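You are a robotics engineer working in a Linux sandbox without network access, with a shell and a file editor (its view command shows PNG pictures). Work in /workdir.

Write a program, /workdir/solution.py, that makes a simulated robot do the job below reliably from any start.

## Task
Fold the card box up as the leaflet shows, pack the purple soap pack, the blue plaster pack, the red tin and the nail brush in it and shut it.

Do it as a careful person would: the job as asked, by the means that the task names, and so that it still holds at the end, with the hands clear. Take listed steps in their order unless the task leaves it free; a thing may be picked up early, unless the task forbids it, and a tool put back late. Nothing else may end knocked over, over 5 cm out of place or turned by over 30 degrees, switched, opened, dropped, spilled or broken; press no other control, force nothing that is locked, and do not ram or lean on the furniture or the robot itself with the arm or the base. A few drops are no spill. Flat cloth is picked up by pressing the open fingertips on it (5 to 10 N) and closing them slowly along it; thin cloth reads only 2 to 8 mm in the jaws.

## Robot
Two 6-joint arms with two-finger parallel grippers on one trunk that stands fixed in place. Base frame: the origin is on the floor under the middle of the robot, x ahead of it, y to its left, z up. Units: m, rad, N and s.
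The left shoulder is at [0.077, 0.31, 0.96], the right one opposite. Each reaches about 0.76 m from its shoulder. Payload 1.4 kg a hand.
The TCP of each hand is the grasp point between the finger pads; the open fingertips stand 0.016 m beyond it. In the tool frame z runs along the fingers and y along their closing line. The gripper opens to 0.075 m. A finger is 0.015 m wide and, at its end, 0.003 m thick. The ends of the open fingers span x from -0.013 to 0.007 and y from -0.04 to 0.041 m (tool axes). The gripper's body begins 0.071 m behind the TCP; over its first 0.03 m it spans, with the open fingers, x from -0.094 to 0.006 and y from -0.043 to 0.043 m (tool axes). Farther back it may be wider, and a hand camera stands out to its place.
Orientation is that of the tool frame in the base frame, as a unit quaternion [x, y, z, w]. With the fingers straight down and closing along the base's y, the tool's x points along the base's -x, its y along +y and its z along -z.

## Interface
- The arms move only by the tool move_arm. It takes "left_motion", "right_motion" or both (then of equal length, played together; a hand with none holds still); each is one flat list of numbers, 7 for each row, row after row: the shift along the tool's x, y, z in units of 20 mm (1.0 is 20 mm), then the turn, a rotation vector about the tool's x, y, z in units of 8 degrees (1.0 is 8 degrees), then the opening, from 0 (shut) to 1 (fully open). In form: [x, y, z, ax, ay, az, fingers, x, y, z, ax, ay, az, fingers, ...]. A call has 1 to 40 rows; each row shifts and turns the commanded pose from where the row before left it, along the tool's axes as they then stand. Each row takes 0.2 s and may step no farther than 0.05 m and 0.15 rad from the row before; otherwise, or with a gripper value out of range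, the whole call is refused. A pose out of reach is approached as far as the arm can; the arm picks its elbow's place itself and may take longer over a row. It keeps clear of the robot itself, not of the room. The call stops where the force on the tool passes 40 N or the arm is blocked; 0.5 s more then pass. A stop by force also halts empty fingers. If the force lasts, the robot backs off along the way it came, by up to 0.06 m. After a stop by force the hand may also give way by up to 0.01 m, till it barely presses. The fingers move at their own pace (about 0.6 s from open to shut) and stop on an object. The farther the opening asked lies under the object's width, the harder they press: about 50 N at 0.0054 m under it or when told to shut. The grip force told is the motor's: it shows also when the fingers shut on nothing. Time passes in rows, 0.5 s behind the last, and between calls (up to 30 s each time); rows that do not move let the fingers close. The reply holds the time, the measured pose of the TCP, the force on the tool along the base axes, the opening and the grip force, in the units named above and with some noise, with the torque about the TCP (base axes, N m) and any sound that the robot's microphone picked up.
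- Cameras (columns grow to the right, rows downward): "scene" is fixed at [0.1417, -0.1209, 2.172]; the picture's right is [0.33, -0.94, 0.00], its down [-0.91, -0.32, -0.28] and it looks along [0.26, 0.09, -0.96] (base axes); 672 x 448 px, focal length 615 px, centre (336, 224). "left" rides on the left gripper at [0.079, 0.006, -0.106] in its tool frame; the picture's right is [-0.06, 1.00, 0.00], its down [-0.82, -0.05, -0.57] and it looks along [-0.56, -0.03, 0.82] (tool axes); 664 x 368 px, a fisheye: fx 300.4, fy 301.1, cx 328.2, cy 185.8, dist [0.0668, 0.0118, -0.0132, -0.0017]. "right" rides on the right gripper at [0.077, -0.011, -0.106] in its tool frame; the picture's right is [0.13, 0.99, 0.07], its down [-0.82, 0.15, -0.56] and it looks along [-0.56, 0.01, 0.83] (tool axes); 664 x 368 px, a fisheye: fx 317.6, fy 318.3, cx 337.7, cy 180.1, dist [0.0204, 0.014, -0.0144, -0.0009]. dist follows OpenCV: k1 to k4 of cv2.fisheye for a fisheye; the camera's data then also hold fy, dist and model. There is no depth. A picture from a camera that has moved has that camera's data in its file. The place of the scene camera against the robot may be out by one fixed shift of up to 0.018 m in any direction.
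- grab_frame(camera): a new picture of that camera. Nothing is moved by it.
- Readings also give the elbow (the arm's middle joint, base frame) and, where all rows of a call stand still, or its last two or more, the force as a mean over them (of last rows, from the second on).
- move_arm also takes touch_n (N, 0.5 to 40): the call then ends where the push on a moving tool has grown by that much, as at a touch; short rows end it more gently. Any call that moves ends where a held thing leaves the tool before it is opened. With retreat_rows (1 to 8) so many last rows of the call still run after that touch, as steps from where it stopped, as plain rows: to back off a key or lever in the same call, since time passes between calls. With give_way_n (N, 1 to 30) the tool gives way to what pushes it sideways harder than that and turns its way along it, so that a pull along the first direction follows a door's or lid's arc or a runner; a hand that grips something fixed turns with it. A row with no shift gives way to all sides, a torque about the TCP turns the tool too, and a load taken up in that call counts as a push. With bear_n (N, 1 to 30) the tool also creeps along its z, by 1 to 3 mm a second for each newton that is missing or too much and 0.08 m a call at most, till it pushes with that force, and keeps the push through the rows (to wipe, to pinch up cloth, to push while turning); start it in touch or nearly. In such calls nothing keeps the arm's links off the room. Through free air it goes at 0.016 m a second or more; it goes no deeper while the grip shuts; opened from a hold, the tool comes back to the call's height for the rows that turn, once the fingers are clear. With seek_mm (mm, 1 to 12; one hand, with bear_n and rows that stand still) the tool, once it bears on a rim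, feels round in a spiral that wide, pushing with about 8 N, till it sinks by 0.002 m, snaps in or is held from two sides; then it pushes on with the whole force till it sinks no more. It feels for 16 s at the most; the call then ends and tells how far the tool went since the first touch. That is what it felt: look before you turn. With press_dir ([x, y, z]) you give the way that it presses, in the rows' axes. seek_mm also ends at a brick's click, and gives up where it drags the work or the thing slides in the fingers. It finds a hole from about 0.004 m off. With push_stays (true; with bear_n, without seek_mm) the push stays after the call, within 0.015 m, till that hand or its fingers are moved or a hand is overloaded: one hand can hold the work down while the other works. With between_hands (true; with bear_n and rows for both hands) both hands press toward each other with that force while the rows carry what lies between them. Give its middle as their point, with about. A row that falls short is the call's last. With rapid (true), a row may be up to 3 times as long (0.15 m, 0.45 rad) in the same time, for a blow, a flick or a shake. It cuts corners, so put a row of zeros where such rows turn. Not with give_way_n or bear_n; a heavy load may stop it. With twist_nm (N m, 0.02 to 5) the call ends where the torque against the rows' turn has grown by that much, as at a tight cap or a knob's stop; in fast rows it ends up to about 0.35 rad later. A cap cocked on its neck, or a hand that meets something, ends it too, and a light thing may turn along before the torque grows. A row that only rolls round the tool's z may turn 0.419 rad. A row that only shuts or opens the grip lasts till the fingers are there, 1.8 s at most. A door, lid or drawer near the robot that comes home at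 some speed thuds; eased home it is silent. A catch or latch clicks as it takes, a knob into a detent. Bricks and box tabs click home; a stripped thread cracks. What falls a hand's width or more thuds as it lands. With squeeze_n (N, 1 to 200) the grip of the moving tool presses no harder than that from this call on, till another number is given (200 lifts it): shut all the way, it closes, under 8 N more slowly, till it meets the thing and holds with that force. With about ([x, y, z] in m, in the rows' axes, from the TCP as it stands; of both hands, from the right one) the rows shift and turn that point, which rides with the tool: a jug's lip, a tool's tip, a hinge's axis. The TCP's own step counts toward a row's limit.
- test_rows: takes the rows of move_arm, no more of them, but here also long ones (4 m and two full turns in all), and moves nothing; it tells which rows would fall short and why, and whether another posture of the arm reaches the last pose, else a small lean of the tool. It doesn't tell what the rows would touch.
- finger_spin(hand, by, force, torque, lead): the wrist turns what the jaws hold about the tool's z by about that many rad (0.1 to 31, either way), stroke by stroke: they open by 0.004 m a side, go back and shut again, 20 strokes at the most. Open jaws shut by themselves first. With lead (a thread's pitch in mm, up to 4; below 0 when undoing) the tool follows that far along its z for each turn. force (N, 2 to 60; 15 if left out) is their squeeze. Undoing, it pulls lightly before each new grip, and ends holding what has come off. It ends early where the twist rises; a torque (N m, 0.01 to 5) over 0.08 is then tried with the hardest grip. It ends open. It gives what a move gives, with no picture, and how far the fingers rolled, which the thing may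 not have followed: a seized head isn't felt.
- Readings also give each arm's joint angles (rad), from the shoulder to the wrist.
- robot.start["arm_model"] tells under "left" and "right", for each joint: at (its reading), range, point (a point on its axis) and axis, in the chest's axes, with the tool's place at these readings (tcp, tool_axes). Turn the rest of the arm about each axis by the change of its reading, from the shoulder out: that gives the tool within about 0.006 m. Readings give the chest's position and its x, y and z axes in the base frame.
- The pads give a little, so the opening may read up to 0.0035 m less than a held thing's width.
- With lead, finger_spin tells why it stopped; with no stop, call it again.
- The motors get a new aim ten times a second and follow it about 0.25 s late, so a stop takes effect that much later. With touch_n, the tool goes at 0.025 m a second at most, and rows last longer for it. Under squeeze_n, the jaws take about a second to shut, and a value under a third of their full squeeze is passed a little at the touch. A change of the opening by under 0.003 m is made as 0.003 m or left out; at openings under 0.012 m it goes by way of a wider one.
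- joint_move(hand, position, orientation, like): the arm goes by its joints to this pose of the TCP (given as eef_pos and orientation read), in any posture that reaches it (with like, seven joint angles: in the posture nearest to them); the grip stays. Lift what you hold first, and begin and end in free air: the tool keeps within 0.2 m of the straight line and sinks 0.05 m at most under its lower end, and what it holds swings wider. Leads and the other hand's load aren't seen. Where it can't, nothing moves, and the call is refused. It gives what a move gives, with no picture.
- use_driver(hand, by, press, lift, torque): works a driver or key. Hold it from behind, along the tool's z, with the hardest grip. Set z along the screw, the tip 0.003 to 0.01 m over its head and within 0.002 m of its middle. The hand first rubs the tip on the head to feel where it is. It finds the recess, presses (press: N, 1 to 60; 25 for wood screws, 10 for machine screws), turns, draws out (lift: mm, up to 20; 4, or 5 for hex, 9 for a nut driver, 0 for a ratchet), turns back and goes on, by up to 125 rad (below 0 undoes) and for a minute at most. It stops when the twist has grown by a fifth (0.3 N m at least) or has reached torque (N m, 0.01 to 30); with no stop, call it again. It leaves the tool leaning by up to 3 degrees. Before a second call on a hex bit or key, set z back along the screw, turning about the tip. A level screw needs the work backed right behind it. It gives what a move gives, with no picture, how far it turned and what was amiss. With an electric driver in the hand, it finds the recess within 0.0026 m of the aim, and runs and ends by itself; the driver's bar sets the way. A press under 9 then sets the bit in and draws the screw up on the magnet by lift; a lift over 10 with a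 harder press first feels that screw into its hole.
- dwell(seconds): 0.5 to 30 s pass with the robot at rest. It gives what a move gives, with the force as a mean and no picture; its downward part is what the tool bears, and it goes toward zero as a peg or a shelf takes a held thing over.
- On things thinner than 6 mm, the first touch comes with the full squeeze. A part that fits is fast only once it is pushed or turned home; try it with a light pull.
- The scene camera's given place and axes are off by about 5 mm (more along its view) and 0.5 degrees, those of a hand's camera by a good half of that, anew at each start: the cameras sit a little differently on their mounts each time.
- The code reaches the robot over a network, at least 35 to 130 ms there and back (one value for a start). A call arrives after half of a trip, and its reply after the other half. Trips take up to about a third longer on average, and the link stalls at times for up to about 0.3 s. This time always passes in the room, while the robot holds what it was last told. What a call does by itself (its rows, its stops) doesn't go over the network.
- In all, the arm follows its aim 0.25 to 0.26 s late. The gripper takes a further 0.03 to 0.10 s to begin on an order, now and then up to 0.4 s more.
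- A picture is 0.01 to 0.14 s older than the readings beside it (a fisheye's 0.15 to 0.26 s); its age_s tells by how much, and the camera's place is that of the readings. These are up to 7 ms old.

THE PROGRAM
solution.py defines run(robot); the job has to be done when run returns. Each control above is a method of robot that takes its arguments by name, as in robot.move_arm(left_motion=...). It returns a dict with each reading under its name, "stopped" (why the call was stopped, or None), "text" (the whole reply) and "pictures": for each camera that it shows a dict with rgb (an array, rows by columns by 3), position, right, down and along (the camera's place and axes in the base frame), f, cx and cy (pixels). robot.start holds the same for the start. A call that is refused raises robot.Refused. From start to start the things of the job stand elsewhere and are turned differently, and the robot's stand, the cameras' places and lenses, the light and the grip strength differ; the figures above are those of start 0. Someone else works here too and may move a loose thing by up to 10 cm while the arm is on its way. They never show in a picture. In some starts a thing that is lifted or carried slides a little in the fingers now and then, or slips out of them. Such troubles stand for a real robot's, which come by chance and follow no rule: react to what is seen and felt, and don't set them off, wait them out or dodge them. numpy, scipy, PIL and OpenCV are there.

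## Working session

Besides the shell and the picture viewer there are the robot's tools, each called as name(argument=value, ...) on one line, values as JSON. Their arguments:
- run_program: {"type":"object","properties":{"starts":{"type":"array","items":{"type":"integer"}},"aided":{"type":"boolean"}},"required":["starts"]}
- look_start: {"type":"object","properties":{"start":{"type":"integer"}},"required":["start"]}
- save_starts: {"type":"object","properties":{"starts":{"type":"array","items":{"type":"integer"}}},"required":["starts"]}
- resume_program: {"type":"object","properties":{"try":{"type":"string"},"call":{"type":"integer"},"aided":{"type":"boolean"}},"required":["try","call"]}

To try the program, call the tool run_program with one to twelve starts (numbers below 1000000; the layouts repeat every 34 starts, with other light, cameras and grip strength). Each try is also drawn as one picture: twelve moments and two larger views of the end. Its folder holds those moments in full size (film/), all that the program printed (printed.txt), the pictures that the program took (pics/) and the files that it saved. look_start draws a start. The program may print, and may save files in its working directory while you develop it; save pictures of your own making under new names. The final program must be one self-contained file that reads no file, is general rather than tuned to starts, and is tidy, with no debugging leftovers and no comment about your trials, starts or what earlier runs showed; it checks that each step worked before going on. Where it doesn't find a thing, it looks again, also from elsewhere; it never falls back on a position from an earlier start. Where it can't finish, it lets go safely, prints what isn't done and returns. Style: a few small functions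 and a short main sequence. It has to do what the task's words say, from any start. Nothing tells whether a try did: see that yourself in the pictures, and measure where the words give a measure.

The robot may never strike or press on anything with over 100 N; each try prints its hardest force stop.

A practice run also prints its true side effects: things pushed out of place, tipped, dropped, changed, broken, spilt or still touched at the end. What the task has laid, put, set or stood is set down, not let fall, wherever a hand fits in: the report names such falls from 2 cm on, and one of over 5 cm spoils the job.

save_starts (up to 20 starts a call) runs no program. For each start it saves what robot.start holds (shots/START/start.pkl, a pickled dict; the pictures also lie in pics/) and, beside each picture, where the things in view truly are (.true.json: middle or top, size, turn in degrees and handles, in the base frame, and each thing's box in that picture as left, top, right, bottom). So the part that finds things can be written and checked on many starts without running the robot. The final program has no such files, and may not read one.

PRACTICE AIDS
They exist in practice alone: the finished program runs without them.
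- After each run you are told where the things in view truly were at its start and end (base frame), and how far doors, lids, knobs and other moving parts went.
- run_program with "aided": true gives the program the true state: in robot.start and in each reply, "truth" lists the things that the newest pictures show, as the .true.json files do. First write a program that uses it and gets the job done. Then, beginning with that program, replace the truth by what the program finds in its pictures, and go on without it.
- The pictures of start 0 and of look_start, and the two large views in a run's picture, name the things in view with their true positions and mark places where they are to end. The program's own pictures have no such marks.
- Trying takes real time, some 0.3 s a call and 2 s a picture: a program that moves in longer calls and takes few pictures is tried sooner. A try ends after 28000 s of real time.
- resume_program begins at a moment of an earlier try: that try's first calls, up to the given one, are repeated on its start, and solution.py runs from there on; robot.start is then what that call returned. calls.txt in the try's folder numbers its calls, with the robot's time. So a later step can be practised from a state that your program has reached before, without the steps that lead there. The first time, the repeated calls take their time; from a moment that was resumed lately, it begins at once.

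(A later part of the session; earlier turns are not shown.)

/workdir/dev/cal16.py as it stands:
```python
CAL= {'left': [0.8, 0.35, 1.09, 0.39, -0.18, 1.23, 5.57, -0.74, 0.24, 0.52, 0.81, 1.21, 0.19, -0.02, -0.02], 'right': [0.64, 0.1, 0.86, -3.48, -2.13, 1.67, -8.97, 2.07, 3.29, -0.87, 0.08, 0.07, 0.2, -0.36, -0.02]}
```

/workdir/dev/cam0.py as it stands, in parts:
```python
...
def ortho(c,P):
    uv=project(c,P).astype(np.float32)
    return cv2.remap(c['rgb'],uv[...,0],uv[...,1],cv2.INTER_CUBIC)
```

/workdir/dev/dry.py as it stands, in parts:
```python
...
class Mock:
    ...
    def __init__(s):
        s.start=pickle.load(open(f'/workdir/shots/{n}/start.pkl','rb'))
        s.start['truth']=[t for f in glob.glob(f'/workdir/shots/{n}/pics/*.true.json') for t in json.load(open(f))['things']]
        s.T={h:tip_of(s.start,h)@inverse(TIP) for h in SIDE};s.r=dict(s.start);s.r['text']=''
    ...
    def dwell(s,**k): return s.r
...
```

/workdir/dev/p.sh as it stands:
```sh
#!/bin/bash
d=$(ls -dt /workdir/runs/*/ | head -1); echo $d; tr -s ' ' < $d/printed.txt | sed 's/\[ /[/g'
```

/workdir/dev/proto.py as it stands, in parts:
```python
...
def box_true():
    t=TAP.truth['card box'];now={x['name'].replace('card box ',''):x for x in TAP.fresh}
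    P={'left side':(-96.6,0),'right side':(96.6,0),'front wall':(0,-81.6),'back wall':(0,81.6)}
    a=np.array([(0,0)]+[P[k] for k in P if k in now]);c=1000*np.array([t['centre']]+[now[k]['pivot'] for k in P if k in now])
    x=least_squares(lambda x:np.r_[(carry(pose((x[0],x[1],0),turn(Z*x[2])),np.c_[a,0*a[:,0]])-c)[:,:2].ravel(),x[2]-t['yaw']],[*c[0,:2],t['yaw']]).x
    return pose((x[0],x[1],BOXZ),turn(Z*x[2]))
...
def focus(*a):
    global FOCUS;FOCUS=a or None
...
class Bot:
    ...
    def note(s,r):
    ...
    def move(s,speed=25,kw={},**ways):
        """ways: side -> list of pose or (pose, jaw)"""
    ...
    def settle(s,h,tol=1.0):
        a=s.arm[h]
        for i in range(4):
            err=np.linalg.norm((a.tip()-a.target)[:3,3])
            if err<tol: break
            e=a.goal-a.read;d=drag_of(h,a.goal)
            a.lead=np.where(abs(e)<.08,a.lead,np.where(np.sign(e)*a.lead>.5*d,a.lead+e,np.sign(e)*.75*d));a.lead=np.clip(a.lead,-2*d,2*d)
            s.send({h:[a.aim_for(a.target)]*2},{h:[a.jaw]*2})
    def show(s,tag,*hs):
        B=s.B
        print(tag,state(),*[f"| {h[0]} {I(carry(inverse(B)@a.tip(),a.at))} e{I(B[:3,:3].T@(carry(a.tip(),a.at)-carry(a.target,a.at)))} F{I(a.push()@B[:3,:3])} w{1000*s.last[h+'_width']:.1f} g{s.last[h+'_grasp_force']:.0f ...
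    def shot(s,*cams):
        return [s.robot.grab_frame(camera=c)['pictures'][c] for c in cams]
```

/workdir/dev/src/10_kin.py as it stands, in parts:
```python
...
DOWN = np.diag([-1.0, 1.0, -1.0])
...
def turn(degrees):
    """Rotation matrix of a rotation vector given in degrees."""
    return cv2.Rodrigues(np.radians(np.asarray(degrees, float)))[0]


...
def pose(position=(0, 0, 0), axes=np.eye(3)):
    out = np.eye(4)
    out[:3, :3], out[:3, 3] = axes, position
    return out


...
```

```bash
cd /workdir/dev; cat cam0.py fit0.py mont.py; cat cal2.py
```

```text
import numpy as np,cv2
def project(c,P):
    d=P-c['position'];x=d@c['right'];y=d@c['down'];z=d@c['along']
    if 'dist' in c:
        r=np.hypot(x,y)+1e-12;t=np.arctan2(r,z);k=c['dist'];td=t*(1+k[0]*t**2+k[1]*t**4+k[2]*t**6+k[3]*t**8)
        return np.stack([c['cx']+c['f']*td*x/r,c['cy']+c['fy']*td*y/r],-1)
    z=np.maximum(z,1e-3)
    return np.stack([c['cx']+c['f']*x/z,c['cy']+c['f']*y/z],-1)
def ortho(c,P):
    uv=project(c,P).astype(np.float32)
    return cv2.remap(c['rgb'],uv[...,0],uv[...,1],cv2.INTER_CUBIC)
import sys;sys.path.insert(0,'/workdir/dev')
from cam0 import *
import pickle
from scipy.spatial.transform import Rotation as Rot
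from scipy.optimize import least_squares
from scipy.ndimage import map_coordinates,gaussian_filter1d
half=[(0,-187.5),(37,-187.5),(38,-190.3),(69,-190.3),(70,-187.5),(91.5,-187.5),(94,-139),(94,-133),(98,-133),(100,-137),(135.5,-137),(145.5,-119),(145.5,-78.3),(147.8,-78.3),(147.8,78.3),(145.5,78.3),(145.5,119),(135.5,137),(100,137),(97,132.5),(93.5,133),(93.5,140),(103,143),(113,151),(125,167),(135.5,187),(135.5,262.5),(93.5,279),(93.5,285.6),(88,285.6),(76.5,328),(0,328)]
OUT=np.array(half+[(-x,y) for x,y in half[-2:0:-1]])/1e3
def samples(step=.004):
    P=[];N=[]
    for a,b in zip(OUT,np.roll(OUT,-1,0)):
        L=np.linalg.norm(b-a)
        if L<.009: continue
        for t in np.linspace(.003,L-.003,int(L/step)):
            P.append(a+(b-a)*t/L);N.append([(b-a)[1]/L,-(b-a)[0]/L])
    return np.c_[P,np.zeros(len(P))],np.c_[N,np.zeros(len(P))]
SP,SN=samples()
def moved(c,x,about):
    R=Rot.from_rotvec(x[3:]).as_matrix();d=dict(c)
    d['position']=about+R@(c['position']-about)+x[:3]
    for k in('right','down','along'): d[k]=R@c[k]
    return d
def fit(c,B,about,x=None,ret=False):
    P=SP@B[:3,:3].T+B[:3,3];N=SN@B[:3,:3].T
    P=P+np.where(((c['position']-P)*N).sum(1)>0,-.0015,.0015)[:,None]*[0,0,1]
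    im=c['rgb'].astype(float);x=np.zeros(6) if x is None else x
    for rad in(45,30,20,10,5,4):
        d=moved(c,x,about);u=project(d,P);t=project(d,P+1e-3*np.cross([0,0,1],N))-u;n=np.c_[-t[:,1],t[:,0]];n/=np.linalg.norm(n,axis=1)[:,None]
        n*=np.sign(((project(d,P+1e-3*N)-u)*n).sum(1))[:,None]
        s=np.arange(-rad-4,rad+4.1,.5);q=u[:,None]+n[:,None]*s[None,:,None]
        pr=np.stack([map_coordinates(im[...,k],[q[...,1],q[...,0]],order=1) for k in range(3)],-1)
        i_,o_=pr[:,:-12],pr[:,12:]
        ok=(i_[...,0]>i_[...,1])&(i_[...,0]>1.2*i_[...,2])&(i_[...,0]>70)&(o_[...,1]>1.1*o_[...,0])&(o_[...,1]>35)
        g=-gaussian_filter1d(pr[...,0]-.6*pr[...,1],2,axis=1,order=1)[:,6:-6]
        k=np.clip((g*ok).argmax(1),1,g.shape[1]-2);a=np.arange(len(k));good=(g*ok)[a,k]>2
        sub=np.clip(.5*(g[a,k-1]-g[a,k+1])/(g[a,k-1]-2*g[a,k]+g[a,k+1]-1e-9),-1,1)
        e=u+n*(s[6:-6][k]+.5*sub)[:,None]
        f=lambda x:np.r_[((project(moved(c,x,about),P[good])-e[good])*n[good]).sum(1),x[:3]*rad*10]
        x=least_squares(f,x,loss='cauchy',f_scale=rad/6,x_scale=[.01]*3+[.05]*3).x
    if ret: return x,good,f(x)[:-3],((project(d,P+1e-3*N)-u)*n).sum(1)
    return x,good.sum(),np.median(abs(f(x)))
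def boxpose(t):
    B=np.eye(4);B[:3,:3]=Rot.from_euler('z',t['yaw'],degrees=True).as_matrix();B[:3,3]=t['centre'];return B
if __name__=='__main__':
    np.set_printoptions(suppress=True,precision=1,linewidth=200)
    L=pickle.load(open(sys.argv[1]+'/log.pkl','rb'));B=boxpose(L[0]['r']['truth'][0])
    for l in L:
        r=l['r']
        if 'left_eef_pos' in r: last=r
        for h,c in r.get('pictures',{}).items():
            about=np.array(last[h+'_eef_pos']) if h!='scene' else c['position']
            x,n,m=fit(c,B,about)
            print(l['tag'],h,about*1e3,'dTCP',x[:3]*1e3,'deg',np.degrees(x[3:]),n,round(m,2))
import sys,glob
from PIL import Image,ImageDraw
def mont(files,out,cols=2,scale=1.0,gamma=1.0):
    ims=[Image.open(f).convert('RGB') for f in files]
    w=int(max(i.width for i in ims)*scale);h=int(max(i.height for i in ims)*scale)
    M=Image.new('RGB',(w*cols,h*((len(ims)+cols-1)//cols)))
    for k,(i,f) in enumerate(zip(ims,files)):
        i=i.resize((int(i.width*scale),int(i.height*scale)),Image.LANCZOS).point(lambda v:int(255*(v/255)**gamma))
        ImageDraw.Draw(i).text((3,3),f.split('/')[-1],fill=(255,255,0))
        M.paste(i,((k%cols)*w,(k//cols)*h))
    M.save(out)
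if __name__=='__main__':
    mont(sys.argv[3:],'/workdir/v/m.png',int(sys.argv[1]),float(sys.argv[2]),0.8)
from fit0 import *
exec(open('/workdir/dev/src/10_kin.py').read())
np.set_printoptions(suppress=True,precision=2,linewidth=200)
D=pickle.load(open(sys.argv[1]+'/cal.pkl','rb'));out={}
for h in D:
    def f(p):
        o=[]
        for a,T,x,ac in D[h]:
            a=np.degrees(a);M=pose(p[6:9])@link_frames(h,a+p[:6])[-1]@nudge(p[9:])@inverse(TIP);M0=link_frames(h,a)[-1]@inverse(TIP)
            o.append(np.r_[M[:3,3]-M0[:3,3]-x[:3]*1e3,3*(turn_of(M[:3,:3]@M0[:3,:3].T)-np.degrees(x[3:]))])
        return np.r_[np.ravel(o),p/np.r_[[3]*6,[4]*3,[2]*3,[.3]*3]]
    out[h]=[round(float(v),2) for v in least_squares(f,np.zeros(15),loss='soft_l1').x]
print('CAL=',out)
```

View /workdir/start0/pics/000_scene.png

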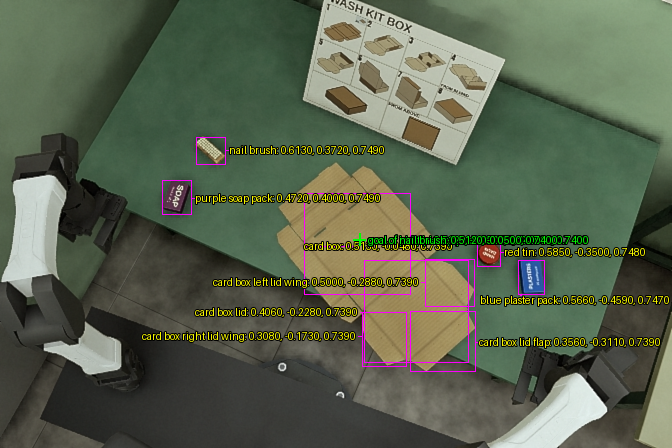

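```bash
cd /workdir; ls runs/012_start16 runs/012_start16/film v pics; dev/p.sh | head -70
```

```text
pics:

runs/012_start16:
calls.txt
film
film.png
log.pkl
pics
printed.txt
solution.py

runs/012_start16/film:
00_0s.png
01_11s.png
02_23s.png
03_35s.png
04_45s.png
05_56s.png
06_65s.png
07_79s.png
08_90s.png
09_103s.png
10_116s.png
11_128s.png

v:
avg.png
avg_raw.png
blank.png
g.png
leaf.png
m.png
m0.png
m1.png
/workdir/runs/012_start16/
right side sq9 #6 box 412,-129,743 1 t0 | r 102,-32,-1 e4,-2,-2 F-1,0,-8 w50.5 g4
 phi36 #7 box 408,-130,742 0 t0 | r 82,-36,-10 e-15,-6,-11 F0,0,-9 w10.2 g0
 rel #8 box 412,-129,743 0 t0 
right side sq9 #14 box 412,-129,743 0 t0 | r 103,-30,0 e4,0,-2 F0,0,-8 w50.2 g3
 phi36 #15 box 409,-130,742 0 t0 | r 84,-34,-8 e-13,-4,-10 F1,0,-10 w16.1 g0
 rel #16 box 412,-130,743 0 t0 
right side sq9 #23 box 411,-130,743 0 t0 | r 102,-30,-2 e4,0,-3 F0,-1,-7 w49.0 g4
 phi36 #24 box 409,-131,742 -1 t0 | r 84,-34,-8 e-13,-4,-9 F1,0,-10 w17.4 g0
 rel #25 box 412,-130,743 -1 t0 
right side sq9 #31 box 410,-130,743 -1 t0 rs=2 | r 104,-30,-1 e6,0,-2 F-1,0,-7 w42.8 g6
 phi36 #32 box 406,-132,743 -2 t0 | r 83,-35,-8 e-13,-5,-10 F1,1,-10 w6.5 g0
 rel #33 box 409,-131,743 -1 t0 
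right side sq9 #36 box 411,-131,742 -1 t0 | r 101,-29,-1 e3,1,-2 F0,0,-8 w57.3 g6
 phi36 #37 box 411,-134,742 -1 t0 | r 72,-39,-13 e-25,-9,-15 F1,0,-9 w0.0 g0
 rel #38 box 417,-132,743 0 t0 
left side sq7 #43 box 416,-132,742 -1 t0 | r -103,-32,1 e-5,-2,0 F1,0,-12 w54.6 g8
 phi36 #44 box 417,-132,743 -1 t0 ls=8 | r -89,-30,-3 e7,0,-4 F-1,0,-10 w36.0 g0
 rel #45 box 417,-132,743 -1 t0 ls=8
left side sq14 #49 box 416,-132,743 -1 t0 ls=8 | r -103,-31,2 e-5,-1,0 F1,-1,-13 w51.5 g10
 phi36 #50 box 417,-132,742 -1 t0 ls=46 | r -96,-31,2 e0,-1,0 F0,0,-10 w46.5 g10
 rel #51 box 418,-132,743 -1 t0 ls=18
left side sq22 #55 box 418,-131,743 -1 t0 ls=19 | r -103,-32,2 e-5,-2,0 F1,0,-13 w46.5 g14
 phi36 #56 box 418,-132,742 -1 t0 ls=60 | r -97,-31,5 e0,-1,4 F0,0,-10 w40.0 g16
 rel #57 box 421,-131,743 -1 t0 ls=24
left side sq22 #60 box 421,-131,743 -1 t0 ls=26 | r -103,-32,2 e-6,-2,1 F1,0,-13 w43.4 g15
 phi36 #61 box 422,-131,742 -1 t0 ls=72 | r -95,-31,8 e2,-1,7 F-1,0,-12 w31.9 g12
!! stopped stopped in row 2 (right hand): the force on the tool passed its limit at 40 N (the readings are from after the stop); the commanded pose is now the measured one
 rel #62 box 429,-129,742 -1 t0 ls=33
left side sq22 #65 box 429,-129,743 -1 t0 ls=39 | r -100,-33,2 e-3,-3,0 F1,0,-11 w37.8 g6
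 phi27 #66 box 428,-129,742 -1 t0 ls=107 | r -84,-32,-5 e13,-2,-6 F-1,1,-8 w5.0 g10
 rel #67 box 428,-129,743 -1 t0 ls=53
 
```

View /workdir/v/leaf.png

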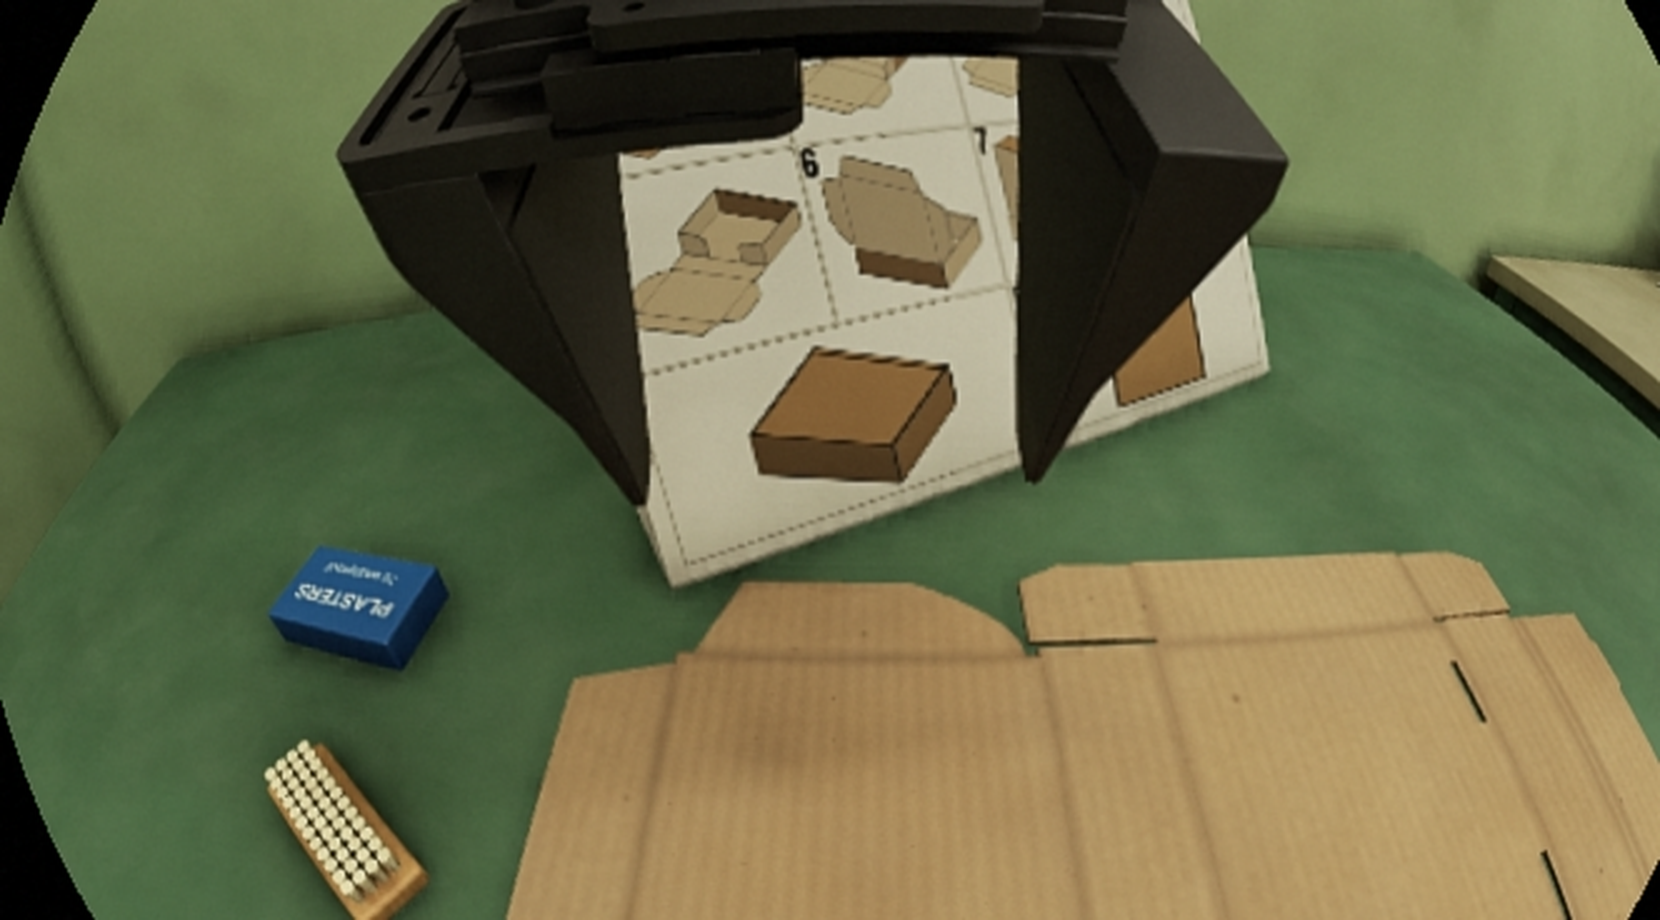

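View /workdir/runs/012_start16/film.png

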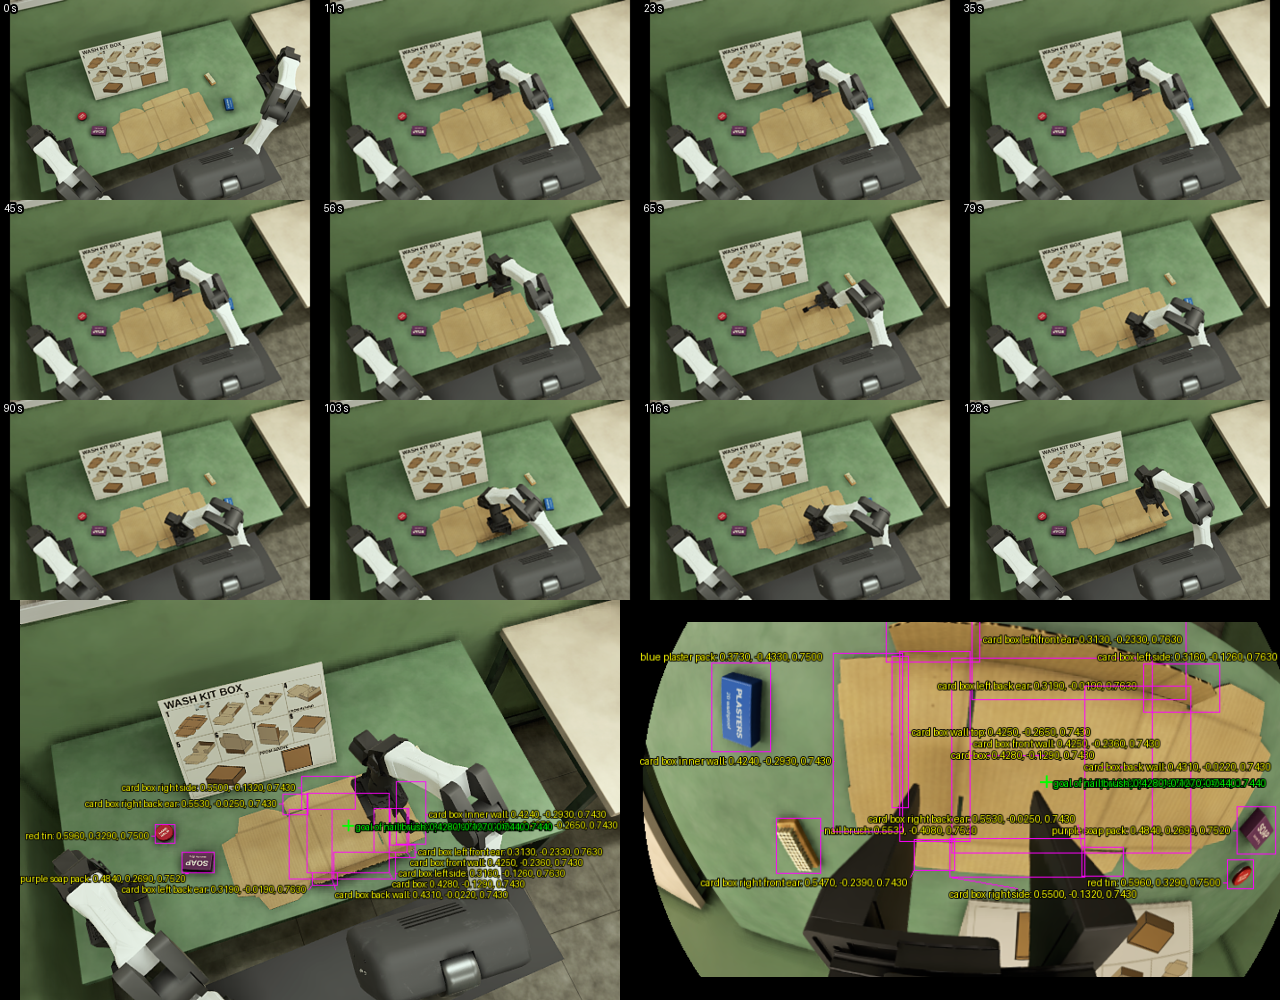

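```bash
cd /workdir; python3 - <<'E'
import pickle,glob,re
seen=set()
for f in sorted(glob.glob('runs/*/log.pkl')):
    for l in pickle.load(open(f,'rb')):
        for t in l['r'].get('text','').split('\n'):
            k=re.sub(r'[-\d\.]+','#',t)[:60]
            if k not in seen and not t.startswith(('left_','right_','chest')):
                seen.add(k);print(f[5:8],l.get('name'),t[:420])
E
python3 - <<'E'
import json,glob
t=json.load(open(glob.glob('/workdir/shots/16/pics/*scene.true.json')[0]))
print([ (k,v) for k,v in t.items() if k!='things'])
for x in t['things'][:4]+t['things'][-5:]: print(x)
E
```

```text
003 None time_s: 0.0
003 None left joints allow a turn about the tool's z of: [2.443, -1.745]
003 None taken
003 None left hand out of reach, approached as far as the arm can: row 5 (row 5: joint 4 at its end (1 is at the shoulder); short by 0.037 m and 0.052 rad)
003 None right joints allow a turn about the tool's z of: [2.094, -2.094]
003 None right hand out of reach, approached as far as the arm can: row 2 (row 2: joint 4 at its end (1 is at the shoulder); short by 0.038 m and 0.0 rad)
006 move_arm stops so far: 1, the hardest at 40 N
006 move_arm stopped in row 4 (left hand): the force on the tool passed its limit at 40 N (the readings are from after the stop); the commanded pose is now the measured one
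007 move_arm stopped in row 5 (right hand): the force on the tool passed its limit at 40 N (the readings are from after the stop); the commanded pose is now the measured one
011 move_arm stopped in row 6 (left hand): the held thing left the tool; the commanded pose is now the measured one
[('time_s', 0.0)]
{'name': 'card box', 'centre': [0.412, -0.129, 0.742], 'size': [0.193, 0.163, 0.003], 'yaw': 1.0, 'tilt': 0, 'foot_top_z': [0.741, 0.744], 'box': [323, 218, 418, 312]}
{'name': 'purple soap pack', 'centre': [0.484, 0.269, 0.752], 'size': [0.075, 0.048, 0.023], 'yaw': 66.0, 'tilt': 0, 'foot_top_z': [0.741, 0.764], 'box': [181, 282, 217, 305]}
{'name': 'card box inside', 'top': [0.412, -0.127, 0.744], 'size': [0.166, 0.126], 'yaw': 1.0}
{'name': 'blue plaster pack', 'centre': [0.373, -0.433, 0.75], 'size': [0.069, 0.043, 0.019], 'yaw': -16.0, 'tilt': 0, 'foot_top_z': [0.741, 0.76], 'box': [478, 219, 502, 248]}
{'name': 'card box left front ear', 'centre': [0.291, -0.238, 0.742], 'handles': [[0.302, -0.261, 0.742]], 'moves': 'turns', 'axis': [-1.0, -0.01, 0.0], 'pivot': [0.29, -0.209, 0.742], 'now': -0.0, 'shut_open': [90.0, 0.0], 'box': [417, 279, 446, 305]}
{'name': 'card box wall top', 'centre': [0.414, -0.265, 0.742], 'moves': 'turns', 'axis': [-1.0, -0.01, 0.0], 'pivot': [0.414, -0.262, 0.742], 'now': -0.0, 'shut_open': [90.0, 0.0], 'box': [403, 211, 439, 277]}
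{'name': 'card box left lid wing', 'centre': [0.297, 0.082, 0.742], 'handles': [[0.282, 0.093, 0.742]], 'moves': 'turns', 'axis': [-0.01, 1.0, 0.0], 'pivot': [0.317, 0.079, 0.742], 'now': 0.0, 'shut_open': [90.0, 0.0], 'box': [273, 319, 331, 357]}
{'name': 'card box front wall', 'centre': [0.413, -0.236, 0.742], 'moves': 'turns', 'axis': [-1.0, -0.01, 0.0], 'pivot': [0.413, -0.211, 0.742], 'now': -0.0, 'shut_open': [90.0, 0.0], 'box': [384, 211, 437, 286]}
{'name': 'card box lid', 'centre': [0.409, 0.08, 0.742], 'moves': 'turns', 'axis': [1.0, 0.01, 0.0], 'pivot': [0.41, 0.003, 0.742], 'now': 0.0, 'shut_open': [90.0, 0.0], 'box': [243, 250, 332, 344]}
```

```bash
cd /workdir/dev; cat > lay.py <<'E'
from cam0 import *
import pickle,json,glob
T=[]
for n in range(34):
    s=pickle.load(open(f'/workdir/shots/{n}/start.pkl','rb'));th=json.load(open(glob.glob(f'/workdir/shots/{n}/pics/*scene.true.json')[0]))['things']
    b=[t for t in th if t['name']=='card box'][0]
    x,y=np.mgrid[.9:.08:-.005,.65:-.65:-.005]
    im=ortho(s['pictures']['scene'],np.dstack([x,y,0*x+b['centre'][2]]))
    im=(255*(im/255)**.7).astype(np.uint8)
    for sy in(.3,-.3): cv2.circle(im,(int((.65-sy)/.005),int((.9-.06)/.005)),103,(255,255,255),1)
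    cv2.putText(im,f"{n}: {b['centre'][0]*1e3:.0f},{b['centre'][1]*1e3:.0f} {b['yaw']:.0f}",(2,12),0,.45,(255,255,0),1)
    T.append(im)
T+=[0*im]*1
cv2.imwrite('/workdir/v/lay.png',np.vstack([np.hstack(T[i:i+5]) for i in range(0,35,5)])[...,::-1])
E
python3 lay.py
```

```text
(no output)
```

View /workdir/v/lay.png

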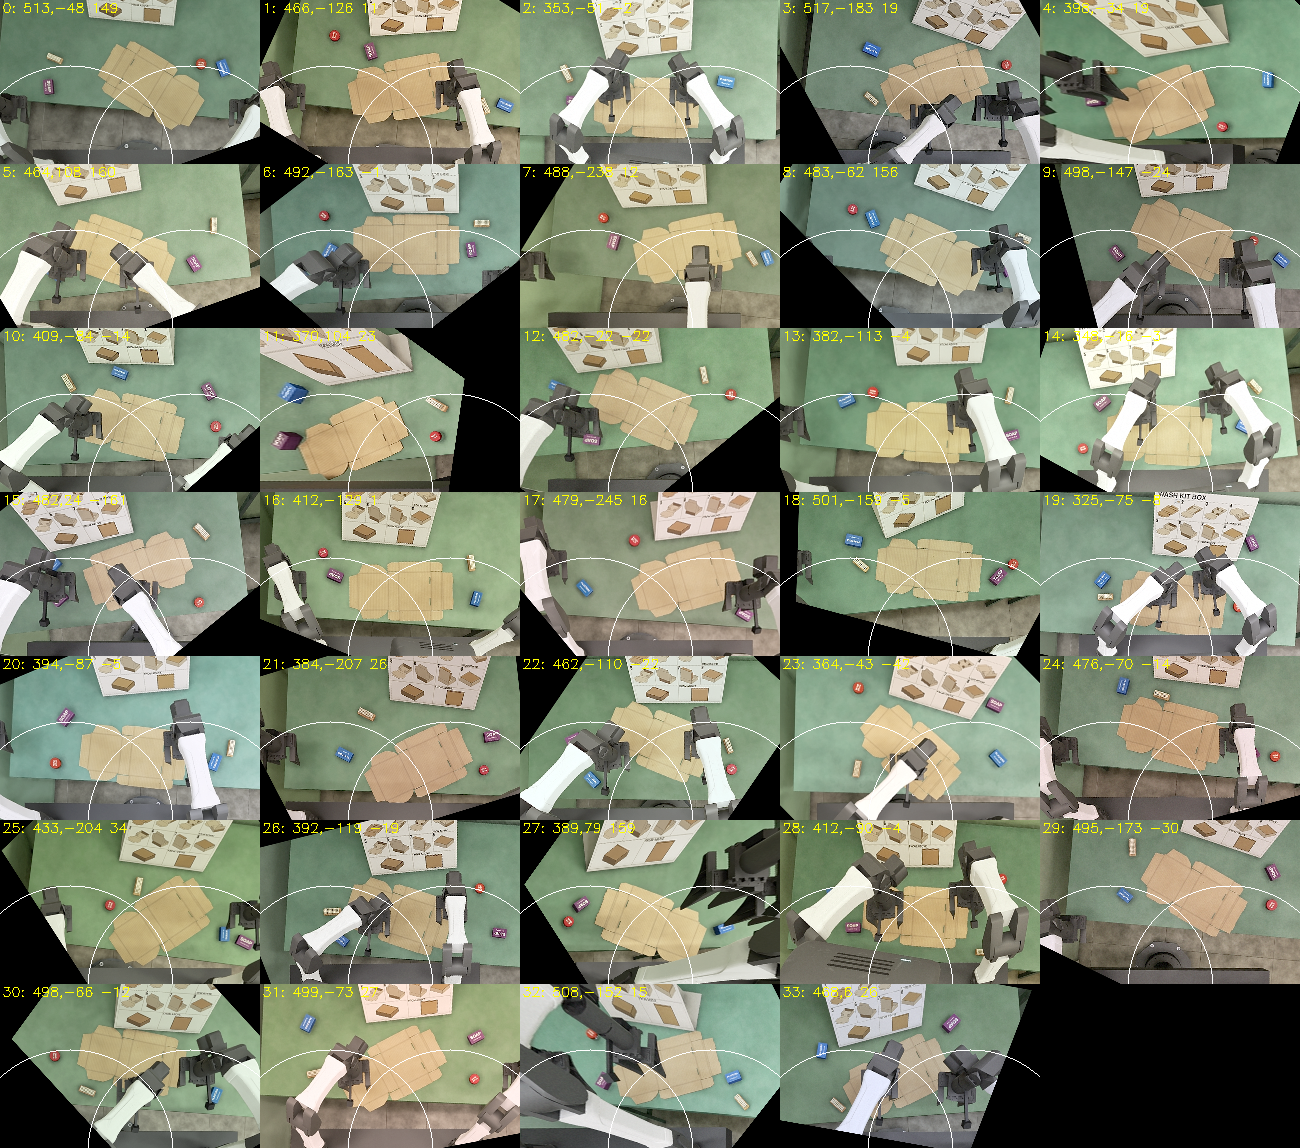

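```bash
cd /workdir/dev; cat > prim.py <<'E'
for h in CAL: CAL[h][9:]=[0]*6
CAL['left'][8]+=4.5;CAL['right'][8]+=2
def angle(name): return TAP.truth.get(name,{'now':0})['now']
def sind(a): return np.sin(np.radians(a))
def cosd(a): return np.cos(np.radians(a))
def jawpose(B,hinge,out,heading):
    A=lambda phi:turn(np.cross(out,Z)*phi)@turn(Z*heading)@DOWN;f=-np.sign(A(0)[:,1]@out)
    return f,lambda d,w,phi,z=0:B@pose(np.array(hinge,float)-d*out+Z*(1.5+z),A(phi))@pose((0,-f*w/2,0))
def pinch(b,h,hinge,out,length,heading,name,phi,N=17):
    b.B=B=box_true();f,P=jawpose(B,hinge,out,heading);a=b.arm[h];o=B[:3,:3]@out
    d=18;w0=length+d+5;p0=-2.5;a.at=np.array([0,f*5,0])
    b.move(kw=dict(squeeze_n=22),**{h:[(P(d,w0,p0,40),w0),P(d,w0,p0,10)]});b.settle(h,1.5)
    b.move(speed=6,**{h:[P(d,w0,p0),(P(d,w0,p0),w0,-N*Z),(P(d,w0,p0),w0,-N*Z),(P(d-3,w0-9,p0),w0-9,-N*Z-2*o)]});b.show(f'{name} set',h)
    a.at=np.array([0,f*28,0])
    b.move(speed=6,**{h:[(P(d-3-3*k,w0-9-3*k,t),w0-9-3*k,-N*Z-3*o) for k,t in zip((1,2,3,4,5,6),(2,7,12,17,22,27))]});b.show(f' 27',h)
    w=length-4
    b.move(speed=6,**{h:[(P(0,w,phi),w,-N*Z*.7)]});b.show(f' phi{phi}',h)
    b.move(speed=12,**{h:[(P(0,w,phi),w+6,-5*Z),(P(0,w0,phi/2),w0,-3*Z),P(5,w0,5,15),P(5,w0,0,55)]});b.show(' rel')
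def twist(b,h,hinge,out,length,heading,name,lean,phi):
    b.B=B=box_true();f,P=jawpose(B,hinge,out,heading);a=b.arm[h];a.at=np.zeros(3)
    t=angle(name);de=min(t+lean,90);o=18*sind(de)**.7
    E=lambda t,p,o,s=0:P(-length*cosd(t),0,p,length*sind(t)-1.5)@pose((0,f*s,o))
    span=o*cosd(de)/sind(de);w=span+16
    b.move(kw=dict(squeeze_n=200),**{h:[(E(t,-lean,-30,span/2),w),E(t,-lean,-8,span/2)]});b.settle(h,1.5)
    b.move(speed=6,**{h:[E(t,-lean,o,span/2)]});b.settle(h,1.5);b.show(f'{name} o{o:.0f}',h)
    b.move(speed=6,**{h:[(E(t,-lean,o,span/2),span+3),(E(90-lean,-lean,o),0,-4*Z),(E(90-lean,-lean,o),0,-4*Z)]});b.show(f' grip',h)
    for p in (phi/2,phi):
        b.move(speed=6,**{h:[(E(90+q,q,o),0,-5*Z) for q in (p-phi/4,p)]});b.show(f' phi{p}',h)
    b.move(speed=8,**{h:[(E(90+q,q,o),0,-3*Z) for q in (phi-20,phi-40)]+[(E(45+phi,phi-45,o),40),E(40+phi,phi-45,-30)]});b.show(' rel')
E
cat > e9.py <<'E'
def main(robot):
    b=Bot(robot,CAL)
    far=('right',(96.6,-20,0),X,51.2,-90,'right side');near=('right',(-96.6,10,0),-X,51.2,90,'left side')
    focus('rs','ls')
    for k in range(2):
        pinch(b,*far,55)
        if angle(far[-1])>15: break
    if angle(far[-1])>15:
        for k in range(2):
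            twist(b,*far,0,58)
            if angle(far[-1])>75: break
    b.move(right=pose((380,-200,860),DOWN))
    for k in range(2):
        pinch(b,*near,38)
        if angle(near[-1])>8: break
    twist(b,*near,30,36)
    twist(b,*near,10,38)
    b.move(right=pose((380,-250,900),DOWN));focus();b.show('end');b.shot('right')
E
cat > b.sh <<'E'
#!/bin/bash
cd /workdir/dev; cat src/10_kin.py proto.py cal16.py prim.py $1.py > ../solution.py; python3 dry.py ${2:-16}
E
chmod +x b.sh; ./b.sh e9
```

```text
07,13,45 e-2,3,0 F0,0,-1 w0.0 g0
   >> 
 phi19.0 #63 box 412,-129,742 1 t0  | r -77,13,28 e5,3,-16 F0,0,-1 w0.0 g0
Traceback (most recent call last):
  File "<string>", line 115, in run
  File "<string>", line 254, in main
  File "<string>", line 236, in twist
  File "<string>", line 192, in move
  File "<string>", line 148, in aim_for
RuntimeError: reach right [ 343.4 -120.2  778.7] [ 28.3  67.9 -36.3   5.6  19.   65.5] -4.077605798175743
```

run_program(starts=[16], aided=true)

```text
start 16: the program ran to its end; ended at 79 s after 43 calls; force stops 1, the hardest at 40 N; side effects: cw kit left side is still touched; picture: runs/013_start16/film.png
truly, at the start (base frame, m): card box middle [0.412, -0.129, 0.742], turned 1.0 degrees; purple soap pack middle [0.484, 0.269, 0.752], turned 66.0 degrees; card box inside top [0.412, -0.127, 0.744], turned 1.0 degrees; blue plaster pack middle [0.373, -0.433, 0.75], turned -16.0 degrees; red tin middle [0.596, 0.329, 0.75], turned -70.0 degrees; nail brush middle [0.553, -0.408, 0.752], turned 9.0 degrees; card box lid flap middle [0.408, 0.178, 0.742], turned to 0.0 degrees (shut 90.0, open 0.0); card box inner wall middle [0.414, -0.294, 0.742], turned to -0.0 degrees (shut 90.0, open 0.0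); card box left front ear middle [0.291, -0.238, 0.742], turned to -0.0 degrees (shut 90.0, open 0.0); card box wall top middle [0.414, -0.265, 0.742], turned to -0.0 degrees (shut 90.0, open 0.0); card box left lid wing middle [0.297, 0.082, 0.742], turned to 0.0 degrees (shut 90.0, open 0.0); card box front wall middle [0.413, -0.236, 0.742], turned to -0.0 degrees (shut 90.0, open 0.0); card box lid middle [0.409, 0.08, 0.742], turned to 0.0 degrees (shut 90.0, open 0.0)
truly, at the end (base frame, m): card box middle [0.469, -0.117, 0.742], turned 1.0 degrees; purple soap pack middle [0.484, 0.269, 0.752], turned 66.0 degrees; card box inside top [0.469, -0.115, 0.744], turned 1.0 degrees; blue plaster pack middle [0.373, -0.433, 0.75], turned -16.0 degrees; red tin middle [0.596, 0.329, 0.75], turned -70.0 degrees; nail brush middle [0.553, -0.408, 0.752], turned 9.0 degrees; card box left side middle [0.37, -0.118, 0.768], turned to 85.4 degrees (shut 90.0, open 0.0); card box left back ear middle [0.369, -0.011, 0.768], turned to 0.2 degrees (shut 90.0, open 0.0); card box left front ear middle [0.372, -0.226, 0.768], turned to 0.1 degrees (shut 90.0, open 0.0); card box back wall middle [0.467, -0.009, 0.742], turned to 0.0 degrees (shut 90.0, open 0.0); card box front wall middle [0.47, -0.224, 0.743], turned to 0.0 degrees (shut 90.0, open 0.0); card box wall top middle [0.471, -0.253, 0.743], turned to -0.0 degrees (shut 90.0, open 0.0); card box inner wall middle [0.471, -0.281, 0.743], turned to -0.0 degrees (shut 90.0, open 0.0); card box left lid wing middle [0.354, 0.094, 0.743], turned to 0.0 degrees (shut 90.0, open 0.0); card box right side middle [0.591, -0.115, 0.743], turned to 0.0 degrees (shut 90.0, open 0.0); card box lid middle [0.466, 0.093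, 0.743], turned to -0.0 degrees (shut 90.0, open 0.0)
truly, parts that move: card box lid flap turns from 90 (shut) to 0 (open) degrees: 0 at the start, 0 to 0 on the way, 0 at the end; card box inner wall turns from 90 (shut) to 0 (open) degrees: -0 at the start, -0 to -0 on the way, -0 at the end; card box left front ear turns from 90 (shut) to 0 (open) degrees: -0 at the start, -0 to 0.1 on the way, 0.1 at the end; card box wall top turns from 90 (shut) to 0 (open) degrees: -0 at the start, -0 to -0 on the way, -0 at the end; card box left lid wing turns from 90 (shut) to 0 (open) degrees: 0 at the start, 0 to 0 on the way, 0 at the end; card box front wall turns from 90 (shut) to 0 (open) degrees: -0 at the start, -0 to 0.3 on the way, 0 at the end; card box lid turns from 90 (shut) to 0 (open) degrees: 0 at the start, -0.1 to 0 on the way, -0 at the end; card box right side turns from 90 (shut) to 0 (open) degrees: 0 at the start, 0 to 0.7 on the way, 0 at the end
```

```bash
/workdir/dev/p.sh
```

```text
/workdir/runs/013_start16/
right side set #4 box 414,-129,742 1 t0 | r 107,-23,-3 e-2,-3,-4 F-2,0,-16 w68.2 g13
 27 #5 box 407,-130,742 0 t0 | r 76,-27,-5 e-20,-7,-4 F-1,2,-21 w45.6 g0
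 phi55 #6 box 418,-125,742 0 t0 | r 89,-23,-5 e-5,-3,-3 F5,2,-17 w47.1 g0
 rel #7 box 427,-123,743 1 t0 
right side set #12 box 428,-123,742 1 t0 | r 107,-22,-3 e-2,-2,-3 F-2,0,-14 w66.7 g9
 27 #13 box 422,-124,742 0 t0 | r 75,-26,-5 e-20,-6,-5 F0,2,-21 w47.7 g0
 phi55 #14 box 433,-121,742 1 t0 | r 88,-22,-5 e-6,-2,-3 F7,3,-19 w47.4 g0
 rel #15 box 442,-119,743 2 t0 
left side set #22 box 440,-119,742 2 t0 | r -112,8,0 e-3,-2,-1 F2,0,-16 w66.0 g0
 27 #23 box 442,-119,742 2 t0 ls=8 | r -83,10,-1 e13,0,-1 F2,0,-19 w47.4 g0
 phi38 #24 box 442,-119,742 2 t0 ls=8 | r -83,10,0 e10,0,1 F-1,0,-13 w47.7 g0
 rel #25 box 437,-120,743 1 t0 ls=8
left side set #28 box 435,-120,742 1 t0 ls=8 | r -112,8,0 e-3,-2,-1 F2,0,-17 w66.0 g0
 27 #29 box 445,-118,742 2 t0 ls=32 | r -87,11,0 e9,1,0 F2,0,-18 w46.8 g0
 phi38 #30 box 445,-118,742 1 t0 ls=42 | r -87,11,0 e6,1,1 F0,0,-11 w47.1 g1
 rel #31 box 439,-121,743 1 t0 ls=14
left side o14 #41 box 439,-121,743 1 t0 ls=14 | r -138,7,8 e-5,-3,5 F5,0,-8 w30.1 g0
!! stopped stopped in row 4 (right hand): the force on the tool passed its limit at 40 N (the readings are from after the stop); the commanded pose is now the measured one
 grip #42 box 437,-121,742 1 t0 ls=10 | r -142,8,6 e0,0,0 F0,0,0 w17.0 g1
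 phi18.0 #43 box 469,-117,742 1 t0 ls=85 | r -72,12,44 e13,2,8 F-2,-1,-11 w3.7 g52
,o),0,-5*Z) for q in (p-phi/4,p)]});b.show(f' phi{p}',h)
 ~~~~~~^^^^^^^^^^^^^^^^^^^^^^^^^^^^^^^^^^^^^^^^^^^^^^^^^^^^^^^^^^^
 File "solution.py", line 192, in move
 for i in range(1,n+1): aims[h].append(s.arm[h].aim_for(blend(a,b,i/n),fo[h][0]+(fo[h][1]-fo[h][0])*i/n));jaws[h].append(g0+(g1-g0)*i/n)
 ~~~~~~~~~~~~~~~~^^^^^^^^^^^^^^^^^^^^^^^^^^^^^^^^^^^^^^^^^^^^^^^^^
 File "solution.py", line 148, in aim_for
 if m<0: raise RuntimeError(f'reach {s.side} {T[:3,3]} {j} {m}')
 ^^^^^^^^^^^^^^^^^^^^^^^^^^^^^^^^^^^^^^^^^^^^^^^^^^^^^^^
RuntimeError: reach right [363.9 -112.6 772.7] [28.3 73.5 -47.5 9.3 18. 65.3] -7.833867865986847

 
```

```bash
cd /workdir/dev; cat > e10.py <<'E'
def main(robot):
    b=Bot(robot,CAL);focus('rs','ls')
    h,hinge,out,length,heading,name=('right',(96.6,-20,0),X,51.2,-90,'right side');N=15
    def snap(t): b.note(robot.dwell(seconds=.5));b.shot(h);b.show(t,h)
    for p0 in(-2.5,-7):
        b.B=B=box_true();f,P=jawpose(B,hinge,out,heading);a=b.arm[h];o=B[:3,:3]@out
        d=18;w0=length+d+5;a.at=np.array([0,0,0])
        b.move(kw=dict(squeeze_n=200),**{h:[(P(d,w0,p0,40),w0),P(d,w0,p0,10)]});b.settle(h,1.5);snap('above')
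        b.move(speed=6,**{h:[P(d,w0,p0),(P(d,w0,p0),w0,-N*Z)]});snap('press')
        b.move(speed=6,**{h:[(P(d-3,w0-9,p0),w0-9,-N*Z)]});snap('close')
        a.at=np.array([0,f*28,0])
        for k,t in zip((1,2,3),(2,10,20)):
            b.move(speed=6,**{h:[(P(d-3-3*k,w0-9-3*k,t),w0-9-3*k,-N*Z)]});snap(f't{t}')
        b.move(speed=12,**{h:[P(5,55,10,15),(P(5,w0,0,55),75)]});b.show(' rel')
E
./b.sh e10
```

```text
dry ok
```

run_program(starts=[16], aided=true)

```text
start 16: the program ran to its end; ended at 44 s after 45 calls; force stops 0; side effects: none; picture: runs/014_start16/film.png
truly, at the start (base frame, m): card box middle [0.412, -0.129, 0.742], turned 1.0 degrees; purple soap pack middle [0.484, 0.269, 0.752], turned 66.0 degrees; card box inside top [0.412, -0.127, 0.744], turned 1.0 degrees; blue plaster pack middle [0.373, -0.433, 0.75], turned -16.0 degrees; red tin middle [0.596, 0.329, 0.75], turned -70.0 degrees; nail brush middle [0.553, -0.408, 0.752], turned 9.0 degrees; card box lid flap middle [0.408, 0.178, 0.742], turned to 0.0 degrees (shut 90.0, open 0.0); card box inner wall middle [0.414, -0.294, 0.742], turned to -0.0 degrees (shut 90.0, open 0.0); card box left front ear middle [0.291, -0.238, 0.742], turned to -0.0 degrees (shut 90.0, open 0.0); card box wall top middle [0.414, -0.265, 0.742], turned to -0.0 degrees (shut 90.0, open 0.0); card box left lid wing middle [0.297, 0.082, 0.742], turned to 0.0 degrees (shut 90.0, open 0.0); card box front wall middle [0.413, -0.236, 0.742], turned to -0.0 degrees (shut 90.0, open 0.0); card box lid middle [0.409, 0.08, 0.742], turned to 0.0 degrees (shut 90.0, open 0.0)
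truly, at the end (base frame, m): card box middle [0.411, -0.129, 0.743], turned 1.0 degrees; purple soap pack middle [0.484, 0.269, 0.752], turned 66.0 degrees; card box inside top [0.411, -0.128, 0.744], turned 1.0 degrees; blue plaster pack middle [0.373, -0.433, 0.75], turned -16.0 degrees; red tin middle [0.596, 0.329, 0.75], turned -70.0 degrees; nail brush middle [0.553, -0.408, 0.752], turned 9.0 degrees; card box right side middle [0.533, -0.128, 0.743], turned to 1.0 degrees (shut 90.0, open 0.0); card box right front ear middle [0.534, -0.236, 0.743], turned to -0.0 degrees (shut 90.0, open 0.0); card box right back ear middle [0.532, -0.021, 0.743], turned to 0.0 degrees (shut 90.0, open 0.0); card box front wall middle [0.412, -0.237, 0.743], turned to 0.0 degrees (shut 90.0, open 0.0); card box wall top middle [0.412, -0.265, 0.743], turned to -0.0 degrees (shut 90.0, open 0.0); card box back wall middle [0.41, -0.022, 0.743], turned to -0.0 degrees (shut 90.0, open 0.0); card box inner wall middle [0.413, -0.294, 0.743], turned to -0.0 degrees (shut 90.0, open 0.0); card box right lid wing middle [0.521, 0.084, 0.743], turned to 0.0 degrees (shut 90.0, open 0.0); card box left side middle [0.289, -0.131, 0.743], turned to 0.0 degrees (shut 90.0, open 0.0); leaflet middle [0.745, 0.019, 0.874], turned -95.0 degrees
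truly, parts that move: card box lid flap turns from 90 (shut) to 0 (open) degrees: 0 at the start, 0 to 0 on the way, 0 at the end; card box inner wall turns from 90 (shut) to 0 (open) degrees: -0 at the start, -0 to -0 on the way, -0 at the end; card box left front ear turns from 90 (shut) to 0 (open) degrees: -0 at the start, -0 to -0 on the way, 0 at the end; card box wall top turns from 90 (shut) to 0 (open) degrees: -0 at the start, -0 to -0 on the way, -0 at the end; card box left lid wing turns from 90 (shut) to 0 (open) degrees: 0 at the start, 0 to 0 on the way, 0 at the end; card box front wall turns from 90 (shut) to 0 (open) degrees: -0 at the start, -0 to -0 on the way, 0 at the end; card box lid turns from 90 (shut) to 0 (open) degrees: 0 at the start, 0 to 0 on the way, -0 at the end; card box right side turns from 90 (shut) to 0 (open) degrees: 0 at the start, 0 to 14.7 on the way, 1 at the end
```

```bash
cd /workdir; dev/p.sh; d=$(ls -dt runs/*/|head -1); ls $d/pics/*.png | wc -l; python3 dev/mont.py 2 1 $(ls $d/pics/*right.png | sed -n '2p;3p;4p;5p;9p;11p')
```

```text
/workdir/runs/014_start16/
above #6 box 412,-129,742 1 t0 | r 115,-20,8 e-1,0,-2 F0,0,1 w75.0 g0
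press #9 box 412,-129,743 1 t0 | r 114,-23,-4 e-2,-3,-4 F0,0,-13 w74.7 g0
close #12 box 414,-129,742 1 t0 | r 114,-22,-3 e0,-2,-3 F0,0,-14 w67.9 g12
t2 #15 box 413,-129,742 1 t0 rs=6 | r 87,-22,-1 e0,-2,-2 F-1,0,-16 w63.2 g6
t10 #18 box 412,-129,742 1 t0 rs=15 | r 88,-23,-1 e-1,-3,-3 F0,1,-16 w59.2 g7
t20 #21 box 411,-129,742 1 t0 | r 87,-23,-1 e-4,-3,-2 F0,0,-15 w55.8 g0
 rel #22 box 411,-129,743 1 t0 
above #29 box 411,-129,743 1 t0 | r 114,-19,5 e-1,1,-2 F0,0,1 w75.0 g0
press #32 box 411,-129,743 1 t0 | r 116,-21,-1 e1,-1,2 F0,0,-14 w74.4 g0
close #35 box 411,-129,743 1 t0 | r 121,-20,-2 e7,0,1 F0,0,-13 w64.8 g0
t2 #38 box 411,-129,742 1 t0 | r 94,-19,0 e6,1,-2 F-1,0,-15 w61.7 g0
t10 #41 box 411,-129,742 1 t0 | r 92,-19,-1 e2,1,-3 F-1,0,-14 w58.3 g0
t20 #44 box 412,-130,742 1 t0 | r 89,-20,-1 e-2,0,-3 F0,0,-16 w54.9 g0
 rel #45 box 411,-129,743 1 t0 
 
15
```

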